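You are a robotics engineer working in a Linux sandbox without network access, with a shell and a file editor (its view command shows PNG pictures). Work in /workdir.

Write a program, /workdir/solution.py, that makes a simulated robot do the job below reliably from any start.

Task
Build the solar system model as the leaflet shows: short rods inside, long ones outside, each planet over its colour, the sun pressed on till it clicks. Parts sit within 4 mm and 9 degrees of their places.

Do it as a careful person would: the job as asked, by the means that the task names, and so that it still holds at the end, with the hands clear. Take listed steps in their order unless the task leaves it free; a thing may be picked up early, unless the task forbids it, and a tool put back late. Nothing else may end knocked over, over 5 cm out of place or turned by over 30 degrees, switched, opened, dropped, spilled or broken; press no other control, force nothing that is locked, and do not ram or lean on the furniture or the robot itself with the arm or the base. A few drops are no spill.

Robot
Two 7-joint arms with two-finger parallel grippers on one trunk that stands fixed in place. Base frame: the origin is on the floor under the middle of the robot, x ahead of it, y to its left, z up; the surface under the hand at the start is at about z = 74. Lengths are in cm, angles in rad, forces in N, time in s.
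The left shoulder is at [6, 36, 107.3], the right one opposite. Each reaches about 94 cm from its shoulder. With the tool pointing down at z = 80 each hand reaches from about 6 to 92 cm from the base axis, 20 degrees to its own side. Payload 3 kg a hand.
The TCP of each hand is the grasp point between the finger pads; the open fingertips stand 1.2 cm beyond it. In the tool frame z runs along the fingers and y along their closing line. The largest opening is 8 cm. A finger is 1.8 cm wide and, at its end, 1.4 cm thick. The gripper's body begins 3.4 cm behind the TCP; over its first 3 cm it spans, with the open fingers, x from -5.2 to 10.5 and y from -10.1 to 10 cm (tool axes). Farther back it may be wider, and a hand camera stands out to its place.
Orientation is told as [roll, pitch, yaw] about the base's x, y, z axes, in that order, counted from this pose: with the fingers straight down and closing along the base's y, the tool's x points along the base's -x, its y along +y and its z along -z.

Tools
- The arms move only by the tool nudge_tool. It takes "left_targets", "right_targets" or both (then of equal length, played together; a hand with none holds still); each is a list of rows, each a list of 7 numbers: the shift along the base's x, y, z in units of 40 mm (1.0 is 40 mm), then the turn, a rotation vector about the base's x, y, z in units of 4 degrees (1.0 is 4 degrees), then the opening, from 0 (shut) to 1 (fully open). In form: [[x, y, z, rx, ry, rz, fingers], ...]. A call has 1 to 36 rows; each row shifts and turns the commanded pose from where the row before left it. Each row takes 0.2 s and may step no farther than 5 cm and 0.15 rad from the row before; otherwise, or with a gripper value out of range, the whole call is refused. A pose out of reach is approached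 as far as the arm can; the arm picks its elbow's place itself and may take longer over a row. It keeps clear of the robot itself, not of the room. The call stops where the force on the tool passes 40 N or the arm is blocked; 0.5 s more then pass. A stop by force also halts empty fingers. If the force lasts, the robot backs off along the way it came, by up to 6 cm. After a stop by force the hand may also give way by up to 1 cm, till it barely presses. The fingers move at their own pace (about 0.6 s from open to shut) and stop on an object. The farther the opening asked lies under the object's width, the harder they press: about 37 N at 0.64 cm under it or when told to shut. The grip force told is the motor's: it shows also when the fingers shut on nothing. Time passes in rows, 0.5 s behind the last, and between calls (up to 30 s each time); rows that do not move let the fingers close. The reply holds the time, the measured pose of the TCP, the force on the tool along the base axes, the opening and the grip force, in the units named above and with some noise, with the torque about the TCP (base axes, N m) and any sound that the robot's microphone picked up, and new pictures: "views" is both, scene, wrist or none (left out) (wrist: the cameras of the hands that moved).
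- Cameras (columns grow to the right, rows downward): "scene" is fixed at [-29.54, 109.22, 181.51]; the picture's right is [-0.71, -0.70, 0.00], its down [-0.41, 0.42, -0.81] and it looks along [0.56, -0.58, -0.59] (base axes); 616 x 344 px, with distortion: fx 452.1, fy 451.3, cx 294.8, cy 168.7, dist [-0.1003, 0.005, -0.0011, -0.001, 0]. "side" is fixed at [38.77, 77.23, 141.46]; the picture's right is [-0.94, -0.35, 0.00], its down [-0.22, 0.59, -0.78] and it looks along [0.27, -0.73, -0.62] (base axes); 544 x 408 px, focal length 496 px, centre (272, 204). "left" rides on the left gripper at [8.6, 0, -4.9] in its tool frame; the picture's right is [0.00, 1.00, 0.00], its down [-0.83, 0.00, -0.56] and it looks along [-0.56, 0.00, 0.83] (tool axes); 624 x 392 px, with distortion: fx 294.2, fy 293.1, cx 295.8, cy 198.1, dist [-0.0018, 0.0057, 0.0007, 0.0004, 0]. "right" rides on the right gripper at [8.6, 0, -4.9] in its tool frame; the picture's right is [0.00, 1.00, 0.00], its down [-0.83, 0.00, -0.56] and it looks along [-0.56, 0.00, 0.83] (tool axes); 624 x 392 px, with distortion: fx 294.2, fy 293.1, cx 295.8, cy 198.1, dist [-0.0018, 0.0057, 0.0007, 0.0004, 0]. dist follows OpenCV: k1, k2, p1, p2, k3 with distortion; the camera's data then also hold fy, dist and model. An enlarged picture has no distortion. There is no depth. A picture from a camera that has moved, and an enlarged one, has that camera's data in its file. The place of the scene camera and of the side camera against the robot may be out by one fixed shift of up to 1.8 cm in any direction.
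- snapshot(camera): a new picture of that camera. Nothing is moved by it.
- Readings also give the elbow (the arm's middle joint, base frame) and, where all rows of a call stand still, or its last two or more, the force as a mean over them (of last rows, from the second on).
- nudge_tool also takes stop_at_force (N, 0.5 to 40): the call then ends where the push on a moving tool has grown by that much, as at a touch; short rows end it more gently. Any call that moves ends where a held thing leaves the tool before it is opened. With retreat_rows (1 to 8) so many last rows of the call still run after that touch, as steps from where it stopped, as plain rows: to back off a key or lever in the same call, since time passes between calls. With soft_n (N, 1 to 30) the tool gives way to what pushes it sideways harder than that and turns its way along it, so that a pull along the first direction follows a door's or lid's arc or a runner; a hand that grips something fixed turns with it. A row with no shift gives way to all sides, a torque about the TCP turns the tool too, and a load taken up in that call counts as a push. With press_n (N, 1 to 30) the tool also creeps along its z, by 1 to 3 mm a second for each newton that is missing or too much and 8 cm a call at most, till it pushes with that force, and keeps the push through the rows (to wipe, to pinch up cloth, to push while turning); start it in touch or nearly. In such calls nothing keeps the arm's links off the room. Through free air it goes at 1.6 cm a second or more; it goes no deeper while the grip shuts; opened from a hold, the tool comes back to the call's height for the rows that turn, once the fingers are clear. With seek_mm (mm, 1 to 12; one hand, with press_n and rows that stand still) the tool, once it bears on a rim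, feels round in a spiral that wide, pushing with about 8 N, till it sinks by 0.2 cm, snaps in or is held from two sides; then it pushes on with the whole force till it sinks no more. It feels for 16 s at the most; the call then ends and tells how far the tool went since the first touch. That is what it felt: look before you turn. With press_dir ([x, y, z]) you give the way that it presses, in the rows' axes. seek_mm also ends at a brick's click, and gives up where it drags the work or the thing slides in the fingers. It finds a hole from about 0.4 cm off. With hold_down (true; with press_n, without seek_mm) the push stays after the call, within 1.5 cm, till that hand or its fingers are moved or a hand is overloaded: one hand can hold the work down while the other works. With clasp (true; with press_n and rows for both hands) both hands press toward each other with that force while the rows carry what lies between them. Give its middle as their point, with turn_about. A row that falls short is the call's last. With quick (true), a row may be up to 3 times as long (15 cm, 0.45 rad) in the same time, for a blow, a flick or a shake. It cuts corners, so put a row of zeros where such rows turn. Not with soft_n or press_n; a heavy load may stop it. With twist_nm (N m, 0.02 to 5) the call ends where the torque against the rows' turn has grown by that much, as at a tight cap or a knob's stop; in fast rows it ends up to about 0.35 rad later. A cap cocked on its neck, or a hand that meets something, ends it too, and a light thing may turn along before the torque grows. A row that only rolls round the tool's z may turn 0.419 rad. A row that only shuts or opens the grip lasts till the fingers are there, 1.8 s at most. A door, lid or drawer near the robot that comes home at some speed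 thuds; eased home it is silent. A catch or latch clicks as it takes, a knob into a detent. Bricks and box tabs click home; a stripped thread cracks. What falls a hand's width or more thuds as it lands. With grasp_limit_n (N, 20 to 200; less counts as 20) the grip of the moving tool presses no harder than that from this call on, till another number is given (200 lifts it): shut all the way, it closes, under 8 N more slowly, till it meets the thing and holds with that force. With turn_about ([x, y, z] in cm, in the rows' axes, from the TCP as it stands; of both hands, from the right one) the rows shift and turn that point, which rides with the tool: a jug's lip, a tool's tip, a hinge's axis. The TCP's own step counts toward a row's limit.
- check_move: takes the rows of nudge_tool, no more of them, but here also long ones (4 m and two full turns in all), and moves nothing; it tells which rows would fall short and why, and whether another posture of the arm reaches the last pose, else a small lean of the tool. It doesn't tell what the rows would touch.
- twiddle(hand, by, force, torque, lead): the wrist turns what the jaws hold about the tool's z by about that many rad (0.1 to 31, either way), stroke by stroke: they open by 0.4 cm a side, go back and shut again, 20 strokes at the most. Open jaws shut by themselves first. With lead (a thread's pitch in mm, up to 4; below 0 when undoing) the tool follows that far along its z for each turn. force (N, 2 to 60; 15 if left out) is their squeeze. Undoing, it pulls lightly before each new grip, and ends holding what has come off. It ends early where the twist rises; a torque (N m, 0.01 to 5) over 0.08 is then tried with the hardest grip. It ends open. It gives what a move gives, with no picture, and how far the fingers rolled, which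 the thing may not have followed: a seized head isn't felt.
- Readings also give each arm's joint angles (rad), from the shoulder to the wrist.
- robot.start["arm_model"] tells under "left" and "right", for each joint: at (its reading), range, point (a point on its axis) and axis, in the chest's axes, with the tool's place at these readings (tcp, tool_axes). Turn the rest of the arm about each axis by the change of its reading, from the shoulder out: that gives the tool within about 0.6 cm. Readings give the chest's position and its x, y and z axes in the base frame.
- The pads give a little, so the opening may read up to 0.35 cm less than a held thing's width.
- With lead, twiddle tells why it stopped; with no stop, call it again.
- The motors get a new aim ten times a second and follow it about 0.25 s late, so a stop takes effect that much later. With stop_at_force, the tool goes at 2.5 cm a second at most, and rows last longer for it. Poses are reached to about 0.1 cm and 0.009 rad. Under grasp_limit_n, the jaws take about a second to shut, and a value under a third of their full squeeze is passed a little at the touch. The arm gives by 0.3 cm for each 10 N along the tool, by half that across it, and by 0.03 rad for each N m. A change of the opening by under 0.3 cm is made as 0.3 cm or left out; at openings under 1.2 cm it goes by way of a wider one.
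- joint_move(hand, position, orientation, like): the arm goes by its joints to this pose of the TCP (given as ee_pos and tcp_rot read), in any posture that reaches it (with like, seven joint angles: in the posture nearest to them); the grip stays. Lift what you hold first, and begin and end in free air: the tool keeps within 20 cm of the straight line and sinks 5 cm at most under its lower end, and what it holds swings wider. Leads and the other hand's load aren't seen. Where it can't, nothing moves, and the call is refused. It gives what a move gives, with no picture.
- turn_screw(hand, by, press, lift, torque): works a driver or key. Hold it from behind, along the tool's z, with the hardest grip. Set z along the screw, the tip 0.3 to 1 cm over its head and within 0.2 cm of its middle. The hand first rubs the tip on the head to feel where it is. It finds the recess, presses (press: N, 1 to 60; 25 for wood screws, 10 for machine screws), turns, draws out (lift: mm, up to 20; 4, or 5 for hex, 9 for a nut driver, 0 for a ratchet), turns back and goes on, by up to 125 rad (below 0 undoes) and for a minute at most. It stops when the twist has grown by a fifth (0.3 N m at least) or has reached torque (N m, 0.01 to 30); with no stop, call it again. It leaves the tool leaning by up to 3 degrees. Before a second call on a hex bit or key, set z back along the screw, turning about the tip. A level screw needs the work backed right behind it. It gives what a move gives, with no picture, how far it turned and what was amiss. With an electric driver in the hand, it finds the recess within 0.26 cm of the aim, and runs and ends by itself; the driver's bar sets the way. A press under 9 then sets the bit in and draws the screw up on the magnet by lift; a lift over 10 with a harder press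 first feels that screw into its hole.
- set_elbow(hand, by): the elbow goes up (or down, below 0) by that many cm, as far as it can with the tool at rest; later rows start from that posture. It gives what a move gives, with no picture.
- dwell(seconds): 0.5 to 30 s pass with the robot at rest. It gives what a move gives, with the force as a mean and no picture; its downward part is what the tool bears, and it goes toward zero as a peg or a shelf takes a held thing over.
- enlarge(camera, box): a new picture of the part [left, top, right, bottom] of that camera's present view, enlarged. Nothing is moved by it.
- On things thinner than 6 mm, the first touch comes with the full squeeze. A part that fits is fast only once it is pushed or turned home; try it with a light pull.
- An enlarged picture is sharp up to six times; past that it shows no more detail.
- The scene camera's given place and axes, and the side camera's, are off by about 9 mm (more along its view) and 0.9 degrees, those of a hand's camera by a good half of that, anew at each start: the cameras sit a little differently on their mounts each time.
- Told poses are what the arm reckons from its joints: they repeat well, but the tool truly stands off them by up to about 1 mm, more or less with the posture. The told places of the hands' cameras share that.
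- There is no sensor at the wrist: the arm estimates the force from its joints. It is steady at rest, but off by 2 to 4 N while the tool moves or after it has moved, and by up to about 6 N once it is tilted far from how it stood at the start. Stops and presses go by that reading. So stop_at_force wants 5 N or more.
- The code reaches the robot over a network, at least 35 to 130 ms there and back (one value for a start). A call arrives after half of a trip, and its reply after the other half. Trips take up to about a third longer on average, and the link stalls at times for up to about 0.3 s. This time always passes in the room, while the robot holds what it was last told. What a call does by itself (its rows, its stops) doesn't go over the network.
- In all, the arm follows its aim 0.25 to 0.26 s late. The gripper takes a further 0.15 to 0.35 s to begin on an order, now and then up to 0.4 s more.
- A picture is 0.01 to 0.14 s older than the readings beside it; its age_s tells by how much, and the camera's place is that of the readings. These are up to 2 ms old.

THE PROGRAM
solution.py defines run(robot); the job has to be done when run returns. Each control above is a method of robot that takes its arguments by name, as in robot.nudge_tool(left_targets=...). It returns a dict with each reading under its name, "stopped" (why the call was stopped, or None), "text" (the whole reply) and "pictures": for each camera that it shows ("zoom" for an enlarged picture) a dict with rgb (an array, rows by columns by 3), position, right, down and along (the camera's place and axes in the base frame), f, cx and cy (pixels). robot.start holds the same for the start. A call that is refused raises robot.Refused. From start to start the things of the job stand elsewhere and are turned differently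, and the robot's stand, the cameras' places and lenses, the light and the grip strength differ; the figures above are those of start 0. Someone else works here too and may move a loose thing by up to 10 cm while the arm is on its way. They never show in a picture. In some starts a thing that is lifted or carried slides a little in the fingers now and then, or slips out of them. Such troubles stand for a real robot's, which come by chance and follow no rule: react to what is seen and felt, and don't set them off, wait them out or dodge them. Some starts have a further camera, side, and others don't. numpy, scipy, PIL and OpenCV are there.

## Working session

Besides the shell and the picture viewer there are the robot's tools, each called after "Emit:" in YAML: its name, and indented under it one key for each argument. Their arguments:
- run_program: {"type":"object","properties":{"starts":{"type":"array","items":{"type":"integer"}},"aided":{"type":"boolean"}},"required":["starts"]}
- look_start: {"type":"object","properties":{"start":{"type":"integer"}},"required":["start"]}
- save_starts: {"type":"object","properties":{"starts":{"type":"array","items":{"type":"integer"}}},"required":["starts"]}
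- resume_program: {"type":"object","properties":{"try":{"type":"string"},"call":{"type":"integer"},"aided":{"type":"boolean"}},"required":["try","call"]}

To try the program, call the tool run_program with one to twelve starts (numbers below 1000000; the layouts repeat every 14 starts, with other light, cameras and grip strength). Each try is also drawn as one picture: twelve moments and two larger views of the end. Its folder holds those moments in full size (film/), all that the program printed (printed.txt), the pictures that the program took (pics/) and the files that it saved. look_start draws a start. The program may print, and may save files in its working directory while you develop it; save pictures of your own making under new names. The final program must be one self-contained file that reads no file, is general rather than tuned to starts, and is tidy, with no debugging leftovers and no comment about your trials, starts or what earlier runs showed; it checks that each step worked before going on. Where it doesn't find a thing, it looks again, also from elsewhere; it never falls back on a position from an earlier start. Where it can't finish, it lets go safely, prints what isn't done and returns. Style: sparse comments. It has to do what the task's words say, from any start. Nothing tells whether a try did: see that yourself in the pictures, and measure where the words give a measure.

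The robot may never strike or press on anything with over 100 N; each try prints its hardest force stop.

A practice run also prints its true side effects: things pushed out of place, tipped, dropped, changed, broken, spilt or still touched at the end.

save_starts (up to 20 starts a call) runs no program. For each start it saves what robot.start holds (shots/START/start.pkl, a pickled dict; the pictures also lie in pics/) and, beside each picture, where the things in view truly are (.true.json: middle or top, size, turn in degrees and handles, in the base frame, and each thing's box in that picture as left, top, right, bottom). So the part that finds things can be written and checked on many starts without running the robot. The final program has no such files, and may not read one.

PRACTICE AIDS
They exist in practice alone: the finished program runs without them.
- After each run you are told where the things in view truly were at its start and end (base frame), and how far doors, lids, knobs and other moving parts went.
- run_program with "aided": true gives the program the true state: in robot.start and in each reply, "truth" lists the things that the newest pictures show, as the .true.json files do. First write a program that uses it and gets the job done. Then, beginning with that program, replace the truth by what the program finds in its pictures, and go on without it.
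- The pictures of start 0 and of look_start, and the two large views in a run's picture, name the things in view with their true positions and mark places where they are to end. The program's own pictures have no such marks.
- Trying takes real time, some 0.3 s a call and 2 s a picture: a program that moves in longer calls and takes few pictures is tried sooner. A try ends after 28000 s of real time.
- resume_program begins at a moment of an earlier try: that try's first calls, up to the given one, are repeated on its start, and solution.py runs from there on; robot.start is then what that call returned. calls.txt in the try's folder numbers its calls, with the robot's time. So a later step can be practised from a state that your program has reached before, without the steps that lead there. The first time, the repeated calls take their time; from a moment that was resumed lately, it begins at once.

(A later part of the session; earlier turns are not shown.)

```bash
cd /workdir; sed -n 420,900p src/j_build.py
```

```text
        lift = tips_lift(self.table, hold - plan.arm.offset, rot, part.width + GAPE, nest_floor(part, pos - plan.arm.offset))
        if lift < 0.1 and not part.is_rod and not part.true_axis:
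            # A ball that is to be turned is held near the fingertips, which would else meet the ground first.
            seat = plan.spot.seat(part)
            later = tips_lift(self.table, seat - plan.leave @ POCKET, plan.leave, part.width, nest_floor(part, seat))
            hold = hold + min(later, 0.4) * rot @ plan.leave[2]
        return hold + lift * UP, rot

    def grasp(self, plan):
        arm, part = plan.arm, plan.part
        part.axis = plan.axis
        before = part.pos
        pos, rot = self.take_pose(plan, part.pos + arm.offset)
        arm.opening = part.width + GAPE
        self.travel(arm, pos + LOOK_HEIGHT * UP, rot)
        self.measure(arm, part)
        if dist(part.pos, before) > 0.7 or angle(part.axis, plan.axis) > 12:
            raise Trouble(f"{part.name} lies otherwise than it did")
        pos, rot = self.take_pose(plan, part.pos + arm.offset)
        try:
            self.check(arm, arm.follow(arm.path([(pos + (LOOK_HEIGHT - 0.5) * UP, rot), (pos + 1.2 * UP, rot)], 1.0), stop_at_force=12))
            self.settle(arm, pos + 0.5 * UP, rot)
            if self.sink(arm, pos[2]) or arm.force[2] > 4:
                if arm.pos[2] > pos[2] + 0.3:
                    raise Trouble(f"the fingers do not get down to {part.name}")
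                self.rise(arm, 0.08)
            arm.fingers(0)
            if not -0.55 < arm.width - part.width < 0.15 or arm.width < 0.4:
                raise Trouble(f"the fingers shut to {arm.width} cm on {part.name}")
        except Trouble:
            self.shunned.append((arm.side, pos, rot))
            part.inspected = part.spot is not None
            arm.fingers(part.width + GAPE)
            self.rise(arm, LOOK_HEIGHT)
            raise
        arm.bear(part, part.pos + arm.offset, plan.grip)

    def take(self, plan):
        self.grasp(plan)
        part, spot = plan.part, plan.part.spot
        if spot:
            spot.emptied, part.spot = True, None
        self.rise(plan.arm, (spot.depth(part) if spot else 0.0) + 1.8)

    def leave_pose(self, plan, spot, over):
        arm, part, rot = plan.arm, plan.part, plan.leave
        if not spot.nests(part):
            tip = swing(rot @ arm.hold[1], spot.axis)
            rot = turn(tip * (min(1, 0.04 / max(dist(tip), 1e-6)) if spot.kind == "flat" and not part.is_rod else 1)) @ rot
        return spot.seat(part) + over * UP - rot @ arm.hold[0], rot

    def hover(self, plan, spot):
        """The lowest pose over the spot in which the camera sees what the hand holds."""
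        arm, part, balls = plan.arm, plan.part, self.table.balls(plan.part)
        for over in spot.depth(part) + np.arange(1.8, 10):
            pos, rot = self.leave_pose(plan, spot, over)
            if not screened(pos + rot @ arm.mount[0], pos + rot @ POCKET, part.radius + 0.4, balls):
                break
        return pos, rot

    def leave(self, plan):
        arm, part = plan.arm, plan.part
        spot, depth = replace(plan.spot, top=plan.spot.top + arm.offset), plan.spot.depth(part)
        self.travel(arm, *self.hover(plan, spot))
        for _ in range(3):
            if not part.is_rod:
                self.measure_held(arm)
            if angle(plan.leave @ arm.hold[1], spot.axis) > 7 + (part.leeway[0] if spot.kind == "flat" else 3) and not spot.nests(part):
                raise Trouble(f"{part.name} has turned in the fingers")
            spot = self.sight(arm, plan.spot)
            pos, rot = self.hover(plan, spot)
            if dist(pos[:2], arm.pos[:2]) < 0.4 and dist(turn_of(rot @ arm.rot.T)) < 0.06:
                break
            self.check(arm, arm.move(pos, rot, 1.2), pos)
        pos, rot = self.leave_pose(plan, spot, plan.early)
        pos = pos + UP * tips_lift(self.table, pos - arm.offset, rot, part.width + LOOSE, nest_floor(part, plan.spot.seat(part)))
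        try:
            self.lower(arm, pos, rot, self.leave_pose(plan, spot, depth)[0][2], depth > 0)
        except Trouble:
            self.shunned.append((arm.side, pos, rot))
            if arm.held:
                part.doubtful = depth > 0
                self.rise(arm, depth + 0.5)
                if spot.kind == "rod":
                    # A ball that jams can draw the rod out.
                    socket = self.table.sockets[spot.index]
                    self.table.part_at(socket).lose()
                    self.reopen(socket)
            raise
        self.release(arm, plan.spot)

    def lower(self, arm, pos, rot, mouth, guided):
        """Lowers the held part to pos. Where it lands on the rim, at the height mouth, it feels around for the hole."""
        for off in np.r_[[np.zeros(3)], 0.16 * ring(4), 0.32 * ring(7)] if guided else [0]:
            self.settle(arm, np.r_[(pos + off)[:2], mouth + 0.5], rot)
            self.sink(arm, pos[2])
            if arm.pos[2] < (mouth - max(0.4, 0.6 * (mouth - pos[2])) if guided else pos[2] + 0.5):
                return
            self.rise(arm, max(mouth + 0.3 - arm.pos[2], 0.5))
        raise Trouble(f"{arm.held.name} does not go down")

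    def press(self, arm):
        """Pushes straight down, giving way sideways, till the snap is heard."""
        for _ in range(14):
            reply = arm.shift(np.r_[0.02 * arm.force[:2], -0.25 if arm.force[2] < 17 else -0.15], free=False)
            if arm.heard_click or reply["stopped"] or arm.force[2] > 35:
                break
        self.clicked |= arm.heard_click
        arm.move(arm.pos + 0.1 * UP, arm.rot)

    def release(self, arm, spot):
        part = arm.held
        if spot.kind == "pin":
            self.press(arm)
        arm.held, part.pinched = None, arm.rot[:, 1]
        arm.fingers(part.width + LOOSE)
        part.pos, part.spot = spot.seat(part), spot if spot.kind != "flat" else None
        part.true_axis, part.inspected = not spot.nests(part), spot.kind != "flat"
        if part.true_axis:
            part.axis = spot.axis
        self.rise(arm, LOOK_HEIGHT)
        if part.spot:
            self.confirm(arm, part)

    def reseat(self, part):
        """Takes hold of a seated ball again, to set its rod upright or to press the sun home."""
        spot = part.spot
        plan = self.choose(self.planner().grips(part))
        self.grasp(plan)
        arm, foot = plan.arm, np.r_[self.sight(plan.arm, spot).top[:2], self.table.base[2]]
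        if spot.kind == "rod":
            # The rod springs back a little, so each further try goes a little farther.
            lean, more = swing(part.pos - foot, UP), 1 + 0.15 * (self.rightings[part] % 3)
            right = turn(unit(lean) * min(1.4 * dist(lean), ROD_PLAY) * more)
            self.rightings[part] += 1
            self.settle(arm, foot + right @ (arm.pos - foot), right @ arm.rot)
        self.release(arm, spot)

    # ---- the steps

    def planner(self):
        return Planner(self.table, self.arms, self.shunned)

    def choose(self, plans):
        """The best of the plans that the arm can follow."""
        for plan in sorted(plans, key=lambda plan: plan.cost)[:6]:
            arm, part = plan.arm, plan.part
            seat = plan.spot.seat(part) + plan.grip * plan.spot.axis + plan.early * UP - plan.leave @ POCKET
            poses = [] if arm.held else [self.take_pose(plan, part.pos)]
            poses = [(p + over * UP, r) for p, r in poses + [(seat, plan.leave)] for over in (7, 0, 7)]
            self.make_room(arm)
            if arm.can_follow(arm.path(poses[:-1], 4.0)):
                return plan
        if plans:
            return min(plans, key=lambda plan: plan.cost)
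        raise Trouble("no hand can make the next move")

    def sits_true(self, part):
        if part.spot.kind == "pin":
            return self.clicked
        return part.is_rod or dist(part.pos[:2], part.spot.top[:2]) < (0.25 if part.spot.index > 3 else 0.4)

    def move(self, plans):
        plan = self.choose(plans)
        if not plan.arm.held:
            self.reopen(plan.part.spot)
            self.take(plan)
            if plan.part.doubtful:
                return
        self.leave(plan)

    def set_aside(self, part, away, goals, fixed):
        """Moves a part well off the place away, and first whatever keeps the hands from it. Tells whether that worked."""
        fixed = fixed + [part]
        for _ in range(8):
            if not part.inspected:
                self.inspect(part)
            planner, rider = self.planner(), self.table.rider(part)
            spots = planner.spots_aside(part, away)
            moves = [] if rider else planner.by_way_of(part, spots, goals)
            if moves:
                self.move(moves)
                return True
            other = rider or planner.blocker(part, spots, fixed)
            if other is None or other in fixed:
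                break
            if not self.set_aside(other, away, [other.spot] * (other.spot in self.done), fixed):
                fixed.append(other)
            elif other.doubtful:
                return True
        return False

    def advance(self, goal, candidates):
        """Makes one move toward having one of the candidates at the goal."""
        for arm in self.arms:
            if arm.held:
                if arm.held.doubtful:
                    self.examine(arm)
                part, planner = arm.held, self.planner()
                return self.move(planner.next_moves([part], goal) if part in candidates else
                                 planner.by_way_of(part, planner.spots_aside(part, goal.top), []))
        if self.table.part_at(goal) in candidates:
            return self.reseat(self.table.part_at(goal))
        for part in self.table.parts:
            if part.pos is None and (part in candidates or not self.searches[part]):
                self.search(part)
                if part.pos is None:
                    raise Trouble(f"{part.name} is not in sight")
        if self.table.part_at(goal) in candidates:
            return
        parts = [p for p in candidates if p.spot is None][:1] or candidates
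        if not parts[0].inspected:
            self.inspect(parts[0])
        moves = self.planner().next_moves(parts, goal)
        if moves:
            self.move(moves)
        elif not self.set_aside(parts[0], parts[0].pos, [goal], []):
            parts[0].inspected = False
            raise Trouble(f"no hand gets at {parts[0].name}")

    def reopen(self, goal):
        """A step that is undone is the next one to be done."""
        if goal in self.done:
            self.done.remove(goal)
            self.steps.sort(key=lambda step: step[0] is not goal)

    def build(self):
        """Works on the first open step till none is left. A step that keeps failing is left out."""
        table, moves, failures, reseats = self.table, Counter(), Counter(), Counter()
        while len(self.given_up) < 4:
            goal, candidates = next((step for step in self.steps if step[0] not in self.done + self.given_up), (None, None))
            if goal is None:
                return
            if table.part_at(goal) in candidates:
                reseats[goal] += 1
                if reseats[goal] > 2 or self.sits_true(table.part_at(goal)):
                    self.done.append(goal)
                    continue
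            moves[goal] += 1
            candidates = [p for p in candidates if p.spot not in self.done and self.searches[p] < 4]
            no_rod = goal.kind == "rod" and table.sockets[goal.index] in self.given_up
            if no_rod or not candidates or moves[goal] > 30 or failures[goal] > 8:
                self.given_up.append(goal)
                continue
            try:
                self.advance(goal, candidates)
            except (Trouble, self.robot.Refused) as trouble:
                print(f"{trouble}; trying again")
                failures[goal] += 1

    def audit(self):
        """Looks at the whole model once more, and opens the steps again whose ball does not sit as it should."""
        above = self.find_base_again()
        for goal, (part, *_) in [step for step in self.steps if step[0] in self.done and step[0].kind != "socket"]:
            for arm in (above, None):
                part.spot, part.axis = goal, UP
                with suppress(Trouble):
                    self.confirm(arm, part)
                    if self.sits_true(part):
                        break
            if part.spot is not goal or not self.sits_true(part):
                self.reopen(goal)

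    def leaflet(self):
        """The steps in their order, each a goal and the parts that fit it."""
        table = self.table
        steps = [(table.pin, table.parts[:1])]
        for group, rods in ((range(4), table.parts[9:13]), (range(4, 8), table.parts[13:17])):
            store = np.mean([rod.pos for rod in rods if rod.pos is not None] or [table.base[:3]], 0)
            shoulder = min((arm.shoulder for arm in self.arms), key=lambda s: dist(s, store))
            steps += [(table.sockets[k], rods) for k in sorted(group, key=lambda k: -dist(table.sockets[k].top, shoulder))]
            steps += [(table.rods[k], [table.parts[k + 1]]) for k in group]
        return steps

    def work(self):
        self.steps = self.leaflet()
        for _ in range(4):
            self.build()
            if any(arm.held for arm in self.arms):
                return
            self.audit()
            if len(self.done + self.given_up) == len(self.steps):
                return

    def put_down(self, arm):
        """Rests what the hand still holds on a free place and lets go."""
        part = arm.held
        spot = self.table.flat_spots(part, part.pos, 1)[0]
        own = part.balls()
        under = arm.pos[2] - min((own[:, 2] - own[:, 3]).min(), arm.pos[2] - 1.5)
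        self.travel(arm, spot.top + (under + 8) * UP, arm.rot)
        self.sink(arm, spot.top[2] + under)
        arm.held = None
        arm.fingers(part.width + GAPE)
        part.lose()
        self.rise(arm, LOOK_HEIGHT)

    def finish(self):
        if not self.steps:
            return print("not done: the whole model")
        for arm in sorted(self.arms, key=lambda arm: not arm.held):
            with suppress(Trouble, self.robot.Refused):
                if arm.held:
                    self.put_down(arm)
            with suppress(Trouble, self.robot.Refused):
                self.travel(arm, *arm.home, False)
        left = [parts[0].name for goal, parts in self.steps if goal not in self.done]
        print("not done: " + ", ".join(left) if left else "the model is built")
        if not self.clicked:
            print("the sun's click was not heard")


def run(robot):
    builder = Builder(robot)
    try:
        builder.survey()
        builder.work()
    except (Trouble, robot.Refused) as trouble:
        print(trouble)
    builder.finish()
```

```bash
cd /workdir; cat src/b_arm.py src/c_shot.py src/h_close.py
```

```text
# ---------------------------------------------------------------- the gripper's shape

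def gripper_boxes(width):
    """Middles, half sizes and axes of boxes that hold the gripper, in the tool frame."""
    w = width / 2
    boxes = [((0, 0, -4.7), (2.2, 10.3, 1.4), 0), ((0, 0, -8.5), (3.1, 10.3, 2.5), 0),
             ((-4.05, 0, -6.1), (1.15, 1.6, 1.8), 0), ((8.75, 0, -6.5), (1.3, 1.4, 1.3), -34),
             ((5.2, 0, -8.45), (2.7, 0.6, 0.6), -22), ((0, 0, -17), (4.5, 4.5, 6), 0)]
    for s in (1, -1):
        boxes += [((0, s * (w + 0.7), 0.1), (0.9, 0.7, 1.1), 0), ((0, s * (w + 1.4), -1.6), (1.0, 0.7, 0.6), 0),
                  ((0, s * (w + 1.5), -2.8), (1.05, 1.2, 0.6), 0)]
    middles, halves, tilts = (np.array(column, float) for column in zip(*boxes))
    return middles, halves, about(1, np.radians(tilts))


def gripper_points(width, per_edge=2):
    middles, halves, axes = gripper_boxes(width)
    lattice = grid(*[np.linspace(-1, 1, per_edge)] * 3)
    return (middles[:, None] + np.einsum("bij,bkj->bki", axes, halves[:, None] * lattice)).reshape(-1, 3)


def gripper_gap(points, width):
    """Distance of points (tool frame) from the gripper."""
    gap = np.full(points.shape[:-1], np.inf)
    for middle, half, axes in zip(*gripper_boxes(width)):
        gap = np.minimum(gap, dist(np.maximum(np.abs((points - middle) @ axes) - half, 0)))
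    return gap


# ---------------------------------------------------------------- one arm

class Arm:
    UPPER, FORE, ELBOW, WRIST, TOOL = 31.6, 38.4, 8.25, 8.8, 20.7

    def __init__(self, robot, side):
        self.robot, self.side = robot, side
        self.sign = -1 if side == "left" else 1
        start = robot.start
        model = start["arm_model"][side]
        self.shoulder = np.array(start["chest position"]) + np.array(model["point"][0]) @ np.array(start["chest axes"])
        self.low, self.high = np.array(model["range"]).T
        self.held = self.hold = self.grip = self.skin = None
        self.heard_click = False
        self.read(start)
        self.aim = (self.pos, self.rot)
        self.opening = 8.0
        self.home = (np.array([62.0, -60.0 * self.sign, 97.0]), attitude(-25 * self.sign, 25))
        self.lens = start["pictures"][side]
        pos, rot = told_pose(self.lens)
        self.mount = (self.rot.T @ (pos - self.pos), self.rot.T @ rot)
        self.fix, self.mat, self.offset = np.zeros(6), None, np.zeros(3)

    def read(self, reply):
        side = self.side
        self.pos = np.array(reply[side + "_ee_pos"], float)
        self.rot = Rotation.from_euler("xyz", reply[side + "_tcp_rot"]).as_matrix() @ np.diag([-1.0, 1, -1])
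        self.elbow = np.array(reply[side + "_elbow"], float)
        self.joints = np.array(reply[side + "_joint angles"], float)
        self.force = np.array(reply[side + "_wrist_force"], float)
        self.width = reply[side + "_gripper_width"]
        if self.held:
            self.held.pos, self.held.axis = self.pos + self.rot @ self.hold[0], self.rot @ self.hold[1]

    def keep(self, pos, axis):
        """Notes how the held part sits in the fingers."""
        self.held.pos, self.held.axis, self.hold = pos, axis, ((pos - self.pos) @ self.rot, axis @ self.rot)

    def bear(self, part, pos, grip):
        """The fingers have shut on the part and drawn it to their middle."""
        self.held, self.grip, self.heard_click = part, grip, False
        self.keep(pos - self.rot[:, 1] * ((pos + grip * part.axis - self.pos) @ self.rot[:, 1]), part.axis)
        self.skin = part.skin and (part.skin[0] @ self.rot, part.skin[1])

    def posture(self, pos, rot):
        """For each pose: the strain of the easiest posture (inf if there is none), its joint angles and its wrist."""
        pos, rot = np.reshape(pos, (-1, 3)), np.reshape(rot, (-1, 3, 3))
        q7 = np.linspace(self.low[6] + 0.08, self.high[6] - 0.08, 80)
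        frame = rot[:, None] @ about(2, -self.sign * q7)
        span = pos[:, None] - frame @ np.array([-self.WRIST, 0, self.TOOL]) - self.shoulder
        a, b, length = np.hypot(self.ELBOW, self.UPPER), np.hypot(self.ELBOW, self.FORE), dist(span)
        straight = np.arctan2(self.ELBOW, self.UPPER) + np.arctan2(self.ELBOW, self.FORE)
        q4 = straight + np.arccos(np.clip((length ** 2 - a * a - b * b) / (2 * a * b), -1, 1))
        vx = self.ELBOW * (np.cos(q4) - 1) - self.UPPER * np.sin(q4)
        vz = self.ELBOW * np.sin(q4) + self.UPPER * np.cos(q4) + self.FORE
        local = np.einsum("nmij,nmi->nmj", frame, span)
        sine = -local[..., 1] / vx
        q5 = np.arcsin(np.clip(sine, -1, 1))
        q5 = np.stack([q5, np.copysign(np.pi, q5) - q5])
        q6 = (np.arctan2(vx * np.cos(q5), vz) - np.arctan2(local[..., 0], local[..., 2]) + 2) % (2 * np.pi) - 2
        upper = frame @ about(1, -q6) @ about(2, -q5) @ about(1, -q4)
        line = unit(span)
        swivel = angle(np.cross(upper[..., 2], line), np.cross(UP, line))
        slack = a + b - length
        margin = np.minimum(np.minimum(q6 - self.low[5], self.high[5] - q6), self.high[3] - q4)
        strain = ((swivel / 40) ** 2 + (q5 / 1.8) ** 2 + 0.5 / np.maximum(slack, 0.01) + 0.06 / np.maximum(margin, 0.01)
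                  + 0.06 / np.minimum(q7 - self.low[6], self.high[6] - q7))
        # An upright upper arm lets the shoulder wind up, a straight wrist the forearm.
        strain = strain + (np.maximum(0.25 - (upper[..., 2] * unit(span * [1, 1, 0])).sum(-1), 0) / 0.15) ** 2
        strain = strain + (np.maximum(0.38 - q6, 0) / 0.15) ** 2
        strain = np.where((np.abs(sine) < 1) & (slack > 0.35) & (margin > 0.08) & (swivel < 60) & (np.abs(q5) < 2.6),
                          strain, np.inf)
        n = np.arange(len(pos))
        branch, k = np.divmod(strain.transpose(1, 0, 2).reshape(len(pos), -1).argmin(1), len(q7))
        top = upper[branch, n, k]
        joints = np.c_[np.arctan2(top[:, 1, 2], top[:, 0, 2]), np.arccos(top[:, 2, 2]), np.arctan2(top[:, 2, 1], -top[:, 2, 0]),
                       q4[n, k], q5[branch, n, k], q6[branch, n, k], q7[k]]
        return strain[branch, n, k], joints * [self.sign, 1, self.sign, 1, self.sign, 1, 1], self.shoulder + span[n, k]

    def strain(self, pos, rot):
        return self.posture(pos, rot)[0]

    def path(self, poses, step=2.6, begin=None):
        """Eased straight legs through the poses; each winds the wrist the way that its last joint allows."""
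        (p0, r0), q0 = (self.aim, self.joints[6]) if begin is None else (begin, self.posture(*begin)[1][0, 6])
        legs = []
        for p1, r1 in poses:
            tip = swing(r0[:, 2], r1[:, 2])
            twist = turn_of((turn(tip) @ r0).T @ r1)[2]
            if dist(tip) + abs(twist) > 0.05:
                strain, joints, _ = self.posture(p1, r1)
                if np.isfinite(strain[0]):
                    q1 = joints[0, 6]
                    twist += 2 * np.pi * np.round((self.sign * (q1 - q0) - twist) / (2 * np.pi))
                    q0 = q1
            least = max(dist(p1, p0) / step, np.hypot(dist(tip), twist) / 0.125, 1)
            n = int(np.ceil(least)) + (2 if least > 1.5 else 0)
            pace = np.minimum(np.minimum(np.arange(n) + 1, n - np.arange(n)) / 2.0, 1)
            s = np.cumsum(pace)[:, None] / pace.sum()
            legs.append((p0 + s * (p1 - p0), turn(s * tip) @ r0 @ about(2, s[:, 0] * twist)))
            p0, r0 = np.asarray(p1, float), r1
        return legs

    def rows(self, positions, rotations):
        shifts = np.diff(np.r_[[self.aim[0]], positions], axis=0) / 4
        before = np.r_[[self.aim[1]], rotations[:-1]]
        turns = np.degrees(turn_of(rotations @ before.transpose(0, 2, 1))) / 4
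        return np.c_[shifts, turns, np.full(len(shifts), self.opening / 8)].tolist()

    def can_follow(self, legs):
        positions, rotations = (np.concatenate(part) for part in zip(*legs))
        ends = np.cumsum([len(leg[0]) for leg in legs]) - 1
        keep = np.union1d(ends, np.linspace(0, ends[-1], 36 - len(ends)).astype(int))
        try:
            reply = self.robot.check_move(**{self.side + "_targets": self.rows(positions[keep], rotations[keep])})
        except self.robot.Refused:
            return False
        return "every row is in reach" in reply["text"]

    def call(self, rows, **options):
        reply = self.robot.nudge_tool(**{self.side + "_targets": rows}, **options)
        self.read(reply)
        self.heard_click |= any(line.startswith("heard") and ("snap" in line or "click" in line) for line in reply["text"].split("\n"))
        return reply

    def follow(self, legs, free=True, **options):
        """Runs the legs and comes to rest. Gives the last reply."""
        positions, rotations = (np.concatenate(part) for part in zip(*legs))
        positions, rotations = np.r_[positions, [positions[-1]] * 2], np.r_[rotations, [rotations[-1]] * 2]
        ends = list(np.cumsum([len(leg[0]) for leg in legs])[:-1]) + [len(positions)]
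        done = 0
        while done < len(positions):
            end = max([e for e in ends if done < e <= done + 36], default=done + min(36, (len(positions) - done) // 2))
            reply = self.call(self.rows(positions[done:end], rotations[done:end]), **options)
            self.aim, done = (positions[end - 1], rotations[end - 1]), end
            if reply["stopped"]:
                self.aim = (self.pos, self.rot)
                return reply
        if free:
            # The arm stops a little off its aim, at random; a lasting offset means that the aim is elsewhere.
            shift, tip = self.pos - self.aim[0], turn_of(self.rot @ self.aim[1].T)
            self.aim = (self.aim[0] + shift * (1 if dist(shift) > 0.25 else 0.3),
                        turn(tip * (1 if dist(tip) > 0.025 else 0.3)) @ self.aim[1])
        return reply

    def move(self, pos, rot=None, step=2.6, **options):
        return self.follow(self.path([(np.asarray(pos, float), self.aim[1] if rot is None else rot)], step), **options)

    def shift(self, by, **options):
        return self.move(self.aim[0] + by, **options)

    def unwind(self):
        """Goes home by its joints, into the easiest posture there."""
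        pos, rot = self.home
        turned = Rotation.from_matrix(rot @ np.diag([-1.0, 1, -1])).as_euler("xyz")
        self.read(self.robot.joint_move(hand=self.side, position=pos.tolist(), orientation=turned.tolist(),
                                        like=self.posture(pos, rot)[1][0].tolist()))
        self.aim = self.home

    def fingers(self, opening):
        self.opening = float(np.clip(opening, 0, 8))
        return self.call([[0] * 6 + [self.opening / 8]] * 2)

    def look(self, at=None, radius=None):
        """A picture of the hand's camera; with a place given, enlarged to a ball of that radius around it."""
        box = None
        if at is not None:
            wide = Shot(self, self.lens, True)
            rows, cols = self.lens["rgb"].shape[:2]
            half = np.clip(1.1 * wide.fx * radius / max(wide.local(at)[2], 1), rows / 10, rows / 2)
            half = np.array([half * cols / rows, half])
            middle = np.clip(wide.project(at), half, np.array([cols, rows]) - half)
            box = np.r_[np.ceil(middle - half), np.floor(middle + half)].astype(int).tolist()
        if box is None:
            return Shot(self, self.robot.snapshot(camera=self.side)["pictures"][self.side])
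        return Shot(self, self.robot.enlarge(camera=self.side, box=box)["pictures"]["zoom"])

    def chart(self, at=None, radius=None):
        """The same, in the frame of the table's map, which each arm reckons a little off."""
        shot = self.look(None if at is None else at + self.offset, radius)
        shot.pos, shot.tool = shot.pos - self.offset, (self.pos - self.offset, self.rot)
        return shot


# ---------------------------------------------------------------- pictures

def told_pose(picture):
    u, _, vt = np.linalg.svd(np.array([picture["right"], picture["down"], picture["along"]], float).T)
    return np.array(picture["position"], float), u @ vt


class Shot:
    """A hand camera's picture without distortion, with the tool's pose and the corrected camera pose."""

    def __init__(self, arm, picture, lens_only=False):
        self.fx, self.cx, self.cy = picture["f"], picture["cx"], picture["cy"]
        self.fy = picture.get("fy", self.fx)
        self.tool, self.mount, self.width, self.mat, self.slopes = (arm.pos, arm.rot), arm.mount, arm.width, arm.mat, None
        self.grain = np.sqrt(self.fx / arm.lens["f"])
        self.correct(arm.fix)
        if not lens_only:
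            self.rgb = np.ascontiguousarray(picture["rgb"], np.float32)
            if picture.get("dist") is not None:
                lens = np.array([[self.fx, 0, self.cx], [0, self.fy, self.cy], [0, 0, 1]])
                maps = cv2.initUndistortRectifyMap(lens, np.array(picture["dist"], float), None, lens,
                                                   self.rgb.shape[1::-1], cv2.CV_32FC1)
                self.rgb = cv2.remap(self.rgb, *maps, cv2.INTER_CUBIC, borderMode=cv2.BORDER_REPLICATE)
            self.soft = cv2.GaussianBlur(self.rgb, (0, 0), 0.8 * self.grain)

    def correct(self, fix):
        pos, rot = self.tool
        self.fix = fix
        self.pos = pos + rot @ (self.mount[0] + fix[:3])
        self.rot = rot @ self.mount[1] @ turn(fix[3:])
        return self

    def to_tool(self, points):
        return (points - self.tool[0]) @ self.tool[1]

    def from_tool(self, points):
        return self.tool[0] + points @ self.tool[1].T

    def local(self, points):
        return (points - self.pos) @ self.rot

    def project(self, points):
        p = self.local(points)
        depth = np.maximum(p[..., 2], 0.1)
        return np.stack([self.cx + self.fx * p[..., 0] / depth, self.cy + self.fy * p[..., 1] / depth], -1)

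    def ray(self, uv):
        x, y = (uv[..., 0] - self.cx) / self.fx, (uv[..., 1] - self.cy) / self.fy
        return unit(np.stack([x, y, np.ones_like(x)], -1) @ self.rot.T)

    def on_level(self, uv, z):
        ray = self.ray(uv)
        return self.pos + ray * ((z - self.pos[2]) / np.minimum(ray[..., 2:], -1e-3))

    def inside(self, uv, border=2):
        rows, cols = self.rgb.shape[:2]
        return (uv[..., 0] > border) & (uv[..., 0] < cols - 1 - border) & (uv[..., 1] > border) & (uv[..., 1] < rows - 1 - border)

    def pixels(self, uv, image=None):
        image = self.soft if image is None else image
        flat = np.asarray(uv, np.float32).reshape(-1, 2)
        padded = np.r_[flat, np.zeros((-len(flat) % 1024, 2), np.float32)].reshape(-1, 1024, 2)
        values = cv2.remap(image, padded, None, cv2.INTER_LINEAR, borderMode=cv2.BORDER_REPLICATE)
        return values.reshape((-1,) + image.shape[2:])[:len(flat)].reshape(uv.shape[:-1] + image.shape[2:])

    def colours(self, points, image=None):
        return self.pixels(self.project(points), image)


# ---------------------------------------------------------------- measuring one thing from near by

def measure_ball(shot, part, guess, reach, slack, normal=UP, axis=None):
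    """Seeks the ball within reach of the guess: in the plane with that normal or, if that fits clearly better,
    up to slack nearer or farther. Gives its middle and a score. Saturn's ring counts where its axis is given."""
    way = unit(guess - shot.pos)
    normal = np.copysign(1, normal @ way) * normal + 0.15 * way
    level = [a - way * (a @ normal) / (way @ normal) for a in across(way)]

    def outline(centres, n):
        ringed = part.name == "Saturn" and axis is not None
        return [ball_outline(shot, centres, part.radius, n)] + ([circle(centres - RING_DROP * axis, RING_R, n, axis)] if ringed else [])

    def seek(frame):
        centre = guess
        for half, step, depth in ((reach, 0.09, span_of(slack, 0.3)), (0.09, 0.03, span_of(0.3, 0.1))):
            centres = centre + grid(*[span_of(half, step), span_of(half, step), depth][:len(frame)]) @ frame
            score = agreement(shot, outline(centres, 32))
            centre = centres[(score - 0.08 * np.minimum(np.abs((centres - guess) @ way), 1)).argmax()]
        x, share = fit_edges([shot], lambda x, _: outline(centre + x @ frame, 48), np.zeros(len(frame)), 0.15, (2.5, 1.5))
        return share - 0.15 * len(frame), centre + x @ frame, score.max()

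    _, centre, score = max((seek(np.array(frame)) for frame in [level] + [level + [way]] * bool(slack)), key=lambda found: found[0])
    return centre, score * min(2 * np.sqrt(tint_match(shot, part, centre[None])[0]), 1)


def hole_of(shot, part, centre):
    """The way from the ball's middle to its hole, if that shows: a dark disc in a pale rim."""
    ways = globe(int(1500 * part.radius ** 2))
    ways = ways[(ways * unit(shot.pos - centre - part.drop * ways)).sum(-1) > 0.4]
    mouth, out = (centre + part.drop * ways)[:, None], around(ways, 12)
    grey = np.log(np.maximum(shot.soft.sum(-1), 0) + 30)
    bore = shot.colours(mouth - 0.1 * ways[:, None] + 0.25 * out, grey)
    rim = mouth + (0.72 if part.name == "the sun" else 0.6) * out
    pale = dist(tint_of(shot.colours(rim).mean(1))[:, :2] - shot.mat[:2], (-0.1, 0.15))
    score = np.percentile(shot.colours(rim, grey), 20, axis=1) - np.percentile(bore, 80, axis=1) - np.maximum(pale - 0.15, 0)
    return ways[score.argmax()], score.max()


def bands_of(shot, part, centre):
    """The axis of a banded ball (either way round), if its bands show clearly."""
    ways = globe(12000)
    points = centre + part.radius * ways
    keep = ((ways * unit(shot.pos - points)).sum(-1) > 0.55) & shot.inside(shot.project(points), 6) & ~hidden(shot, points)
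    ways, points = ways[keep], points[keep]
    logs = np.log(np.maximum(shot.soft, 0) + 20)
    size = shot.fx * part.radius / dist(centre, shot.pos)
    detail = (cv2.GaussianBlur(logs, (0, 0), size / 80) - cv2.GaussianBlur(logs, (0, 0), size / 25)).sum(-1)
    along = sum((shot.colours(points + 0.02 * a, detail) - shot.colours(points - 0.02 * a, detail))[:, None] * np.cross(ways, a)
                for a in across(ways))
    weight = np.minimum(dist(along) / np.percentile(dist(along), 75), 1) ** 2
    along, trust = unit(along), weight
    for _ in range(6):
        axis = np.linalg.eigh((along * trust[:, None]).T @ along)[1][:, 0]
        trust = weight / (1 + (along @ axis / 0.15) ** 2)
    return axis, trust.sum() / weight.sum()


def axis_of(shot, part, centre, believed):
    """The ball's axis as far as the picture tells it, else None."""
    hole, contrast = hole_of(shot, part, centre)
    axis = -hole if contrast > 0.35 else None
    if part.name in BANDED:
        pole, share = bands_of(shot, part, centre)
        if share > 0.5:
            facing = pole @ unit(shot.pos - centre)
            hint = axis if axis is not None else facing * pole if abs(facing) > 0.7 else believed
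            axis = pole if pole @ hint > 0 else -pole
    return axis


def markings(shot, part, centre):
    """The picture of a ball without its shading, and where that holds."""
    rows, cols = shot.rgb.shape[:2]
    rays = shot.ray(grid(np.arange(rows), np.arange(cols))[:, ::-1].astype(float))
    face = (dist(np.cross(rays, centre - shot.pos)) < 0.9 * part.radius).reshape(rows, cols, 1).astype(np.float32)
    size = shot.fx * part.radius / dist(centre, shot.pos)
    logs = np.log(np.maximum(shot.soft, 0) + 20) * face
    fine, coarse = (cv2.GaussianBlur(logs, (0, 0), size * k) / (cv2.GaussianBlur(face, (0, 0), size * k)[..., None] + 1e-4)
                    for k in (0.025, 0.08))
    return np.tanh((fine - coarse) / 0.05) * face


def skin_of(shot, part, centre):
    """Directions from the ball's middle, and its markings there."""
    ways = globe(2000)
    points = centre + part.radius * ways
    ways = ways[((ways * unit(shot.pos - points)).sum(-1) > 0.55) & ~hidden(shot, points)]
    return ways, shot.colours(centre + part.radius * ways, markings(shot, part, centre))


def roll_of(shot, part, centre, ways, marks):
    """The turn that lays a remembered skin on the ball as it shows now, and how well it then fits."""
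    image, best = markings(shot, part, centre), np.eye(3)
    for half, step in ((0.55, 0.061), (0.06, 0.015)):
        vectors = grid(*[span_of(half, step)] * 3)
        vectors = vectors[dist(vectors) < 1.1 * half]
        turns = turn(vectors) @ best
        turned = ways @ turns.transpose(0, 2, 1)
        points = centre + part.radius * turned
        seen = (((turned * unit(shot.pos - points)).sum(-1) > 0.48) & shot.inside(shot.project(points)))[..., None]
        now = shot.colours(points, image) * seen
        score = (now * marks).sum((1, 2)) / np.sqrt(((now ** 2).sum((1, 2)) + 5) * ((seen * marks ** 2).sum((1, 2)) + 5))
        best = turns[(score - 0.1 * dist(vectors)).argmax()]
    return best, score.max()


def rod_score(shot, feet, axes, begin, length):
    """Seen end-on, a rod's sides and foot lie behind its top and count for nothing."""
    sides, top, *foot = (agreement(shot, [edge]) for edge in rod_outline(shot, feet, axes, begin, length))
    tops = feet + length * axes
    apart = np.radians(angle(tops - shot.pos, feet + begin * axes - shot.pos)) * dist(tops, shot.pos) / ROD_R
    shown = np.clip(apart - 0.5, 0, 1)
    return (top + shown * (sides + sum(foot)) + (1 - shown) * 0.35 * (1 + len(foot))) / (2 + len(foot))


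def measure_rod(shot, part, top, axis, begin, basis, ranges):
    """Tries the rod at all moves along the basis (a shift of its top, a change of its axis), and refines the best one."""
    length, moves = 2 * part.drop, grid(*ranges) @ basis
    tops, axes = top + moves[:, :3], unit(axis + moves[:, 3:])
    score = rod_score(shot, tops - length * axes, axes, begin, length)
    k = (score - 0.08 * np.minimum(dist(moves[:, :3]) + length * dist(moves[:, 3:]), 1)).argmax()

    def pose(x):
        move = moves[k] + x @ basis
        new = unit(axis + move[3:])
        return top + move[:3] - length * new, new

    x, _ = fit_edges([shot], lambda x, s: rod_outline(s, *pose(x), begin, length, 16), np.zeros(len(basis)),
                     [4 * (r[1] - r[0]) for r in ranges], (2.5, 1.5))
    foot, axis = pose(x)
    return foot + part.drop * axis, axis, score[k]


def moves_in_plane(axis, side):
    """A rod's shift along its axis, its shift to the side and its turn to that side."""
    return np.array([[*axis, 0, 0, 0], [*side, 0, 0, 0], [0, 0, 0, *side]])
```

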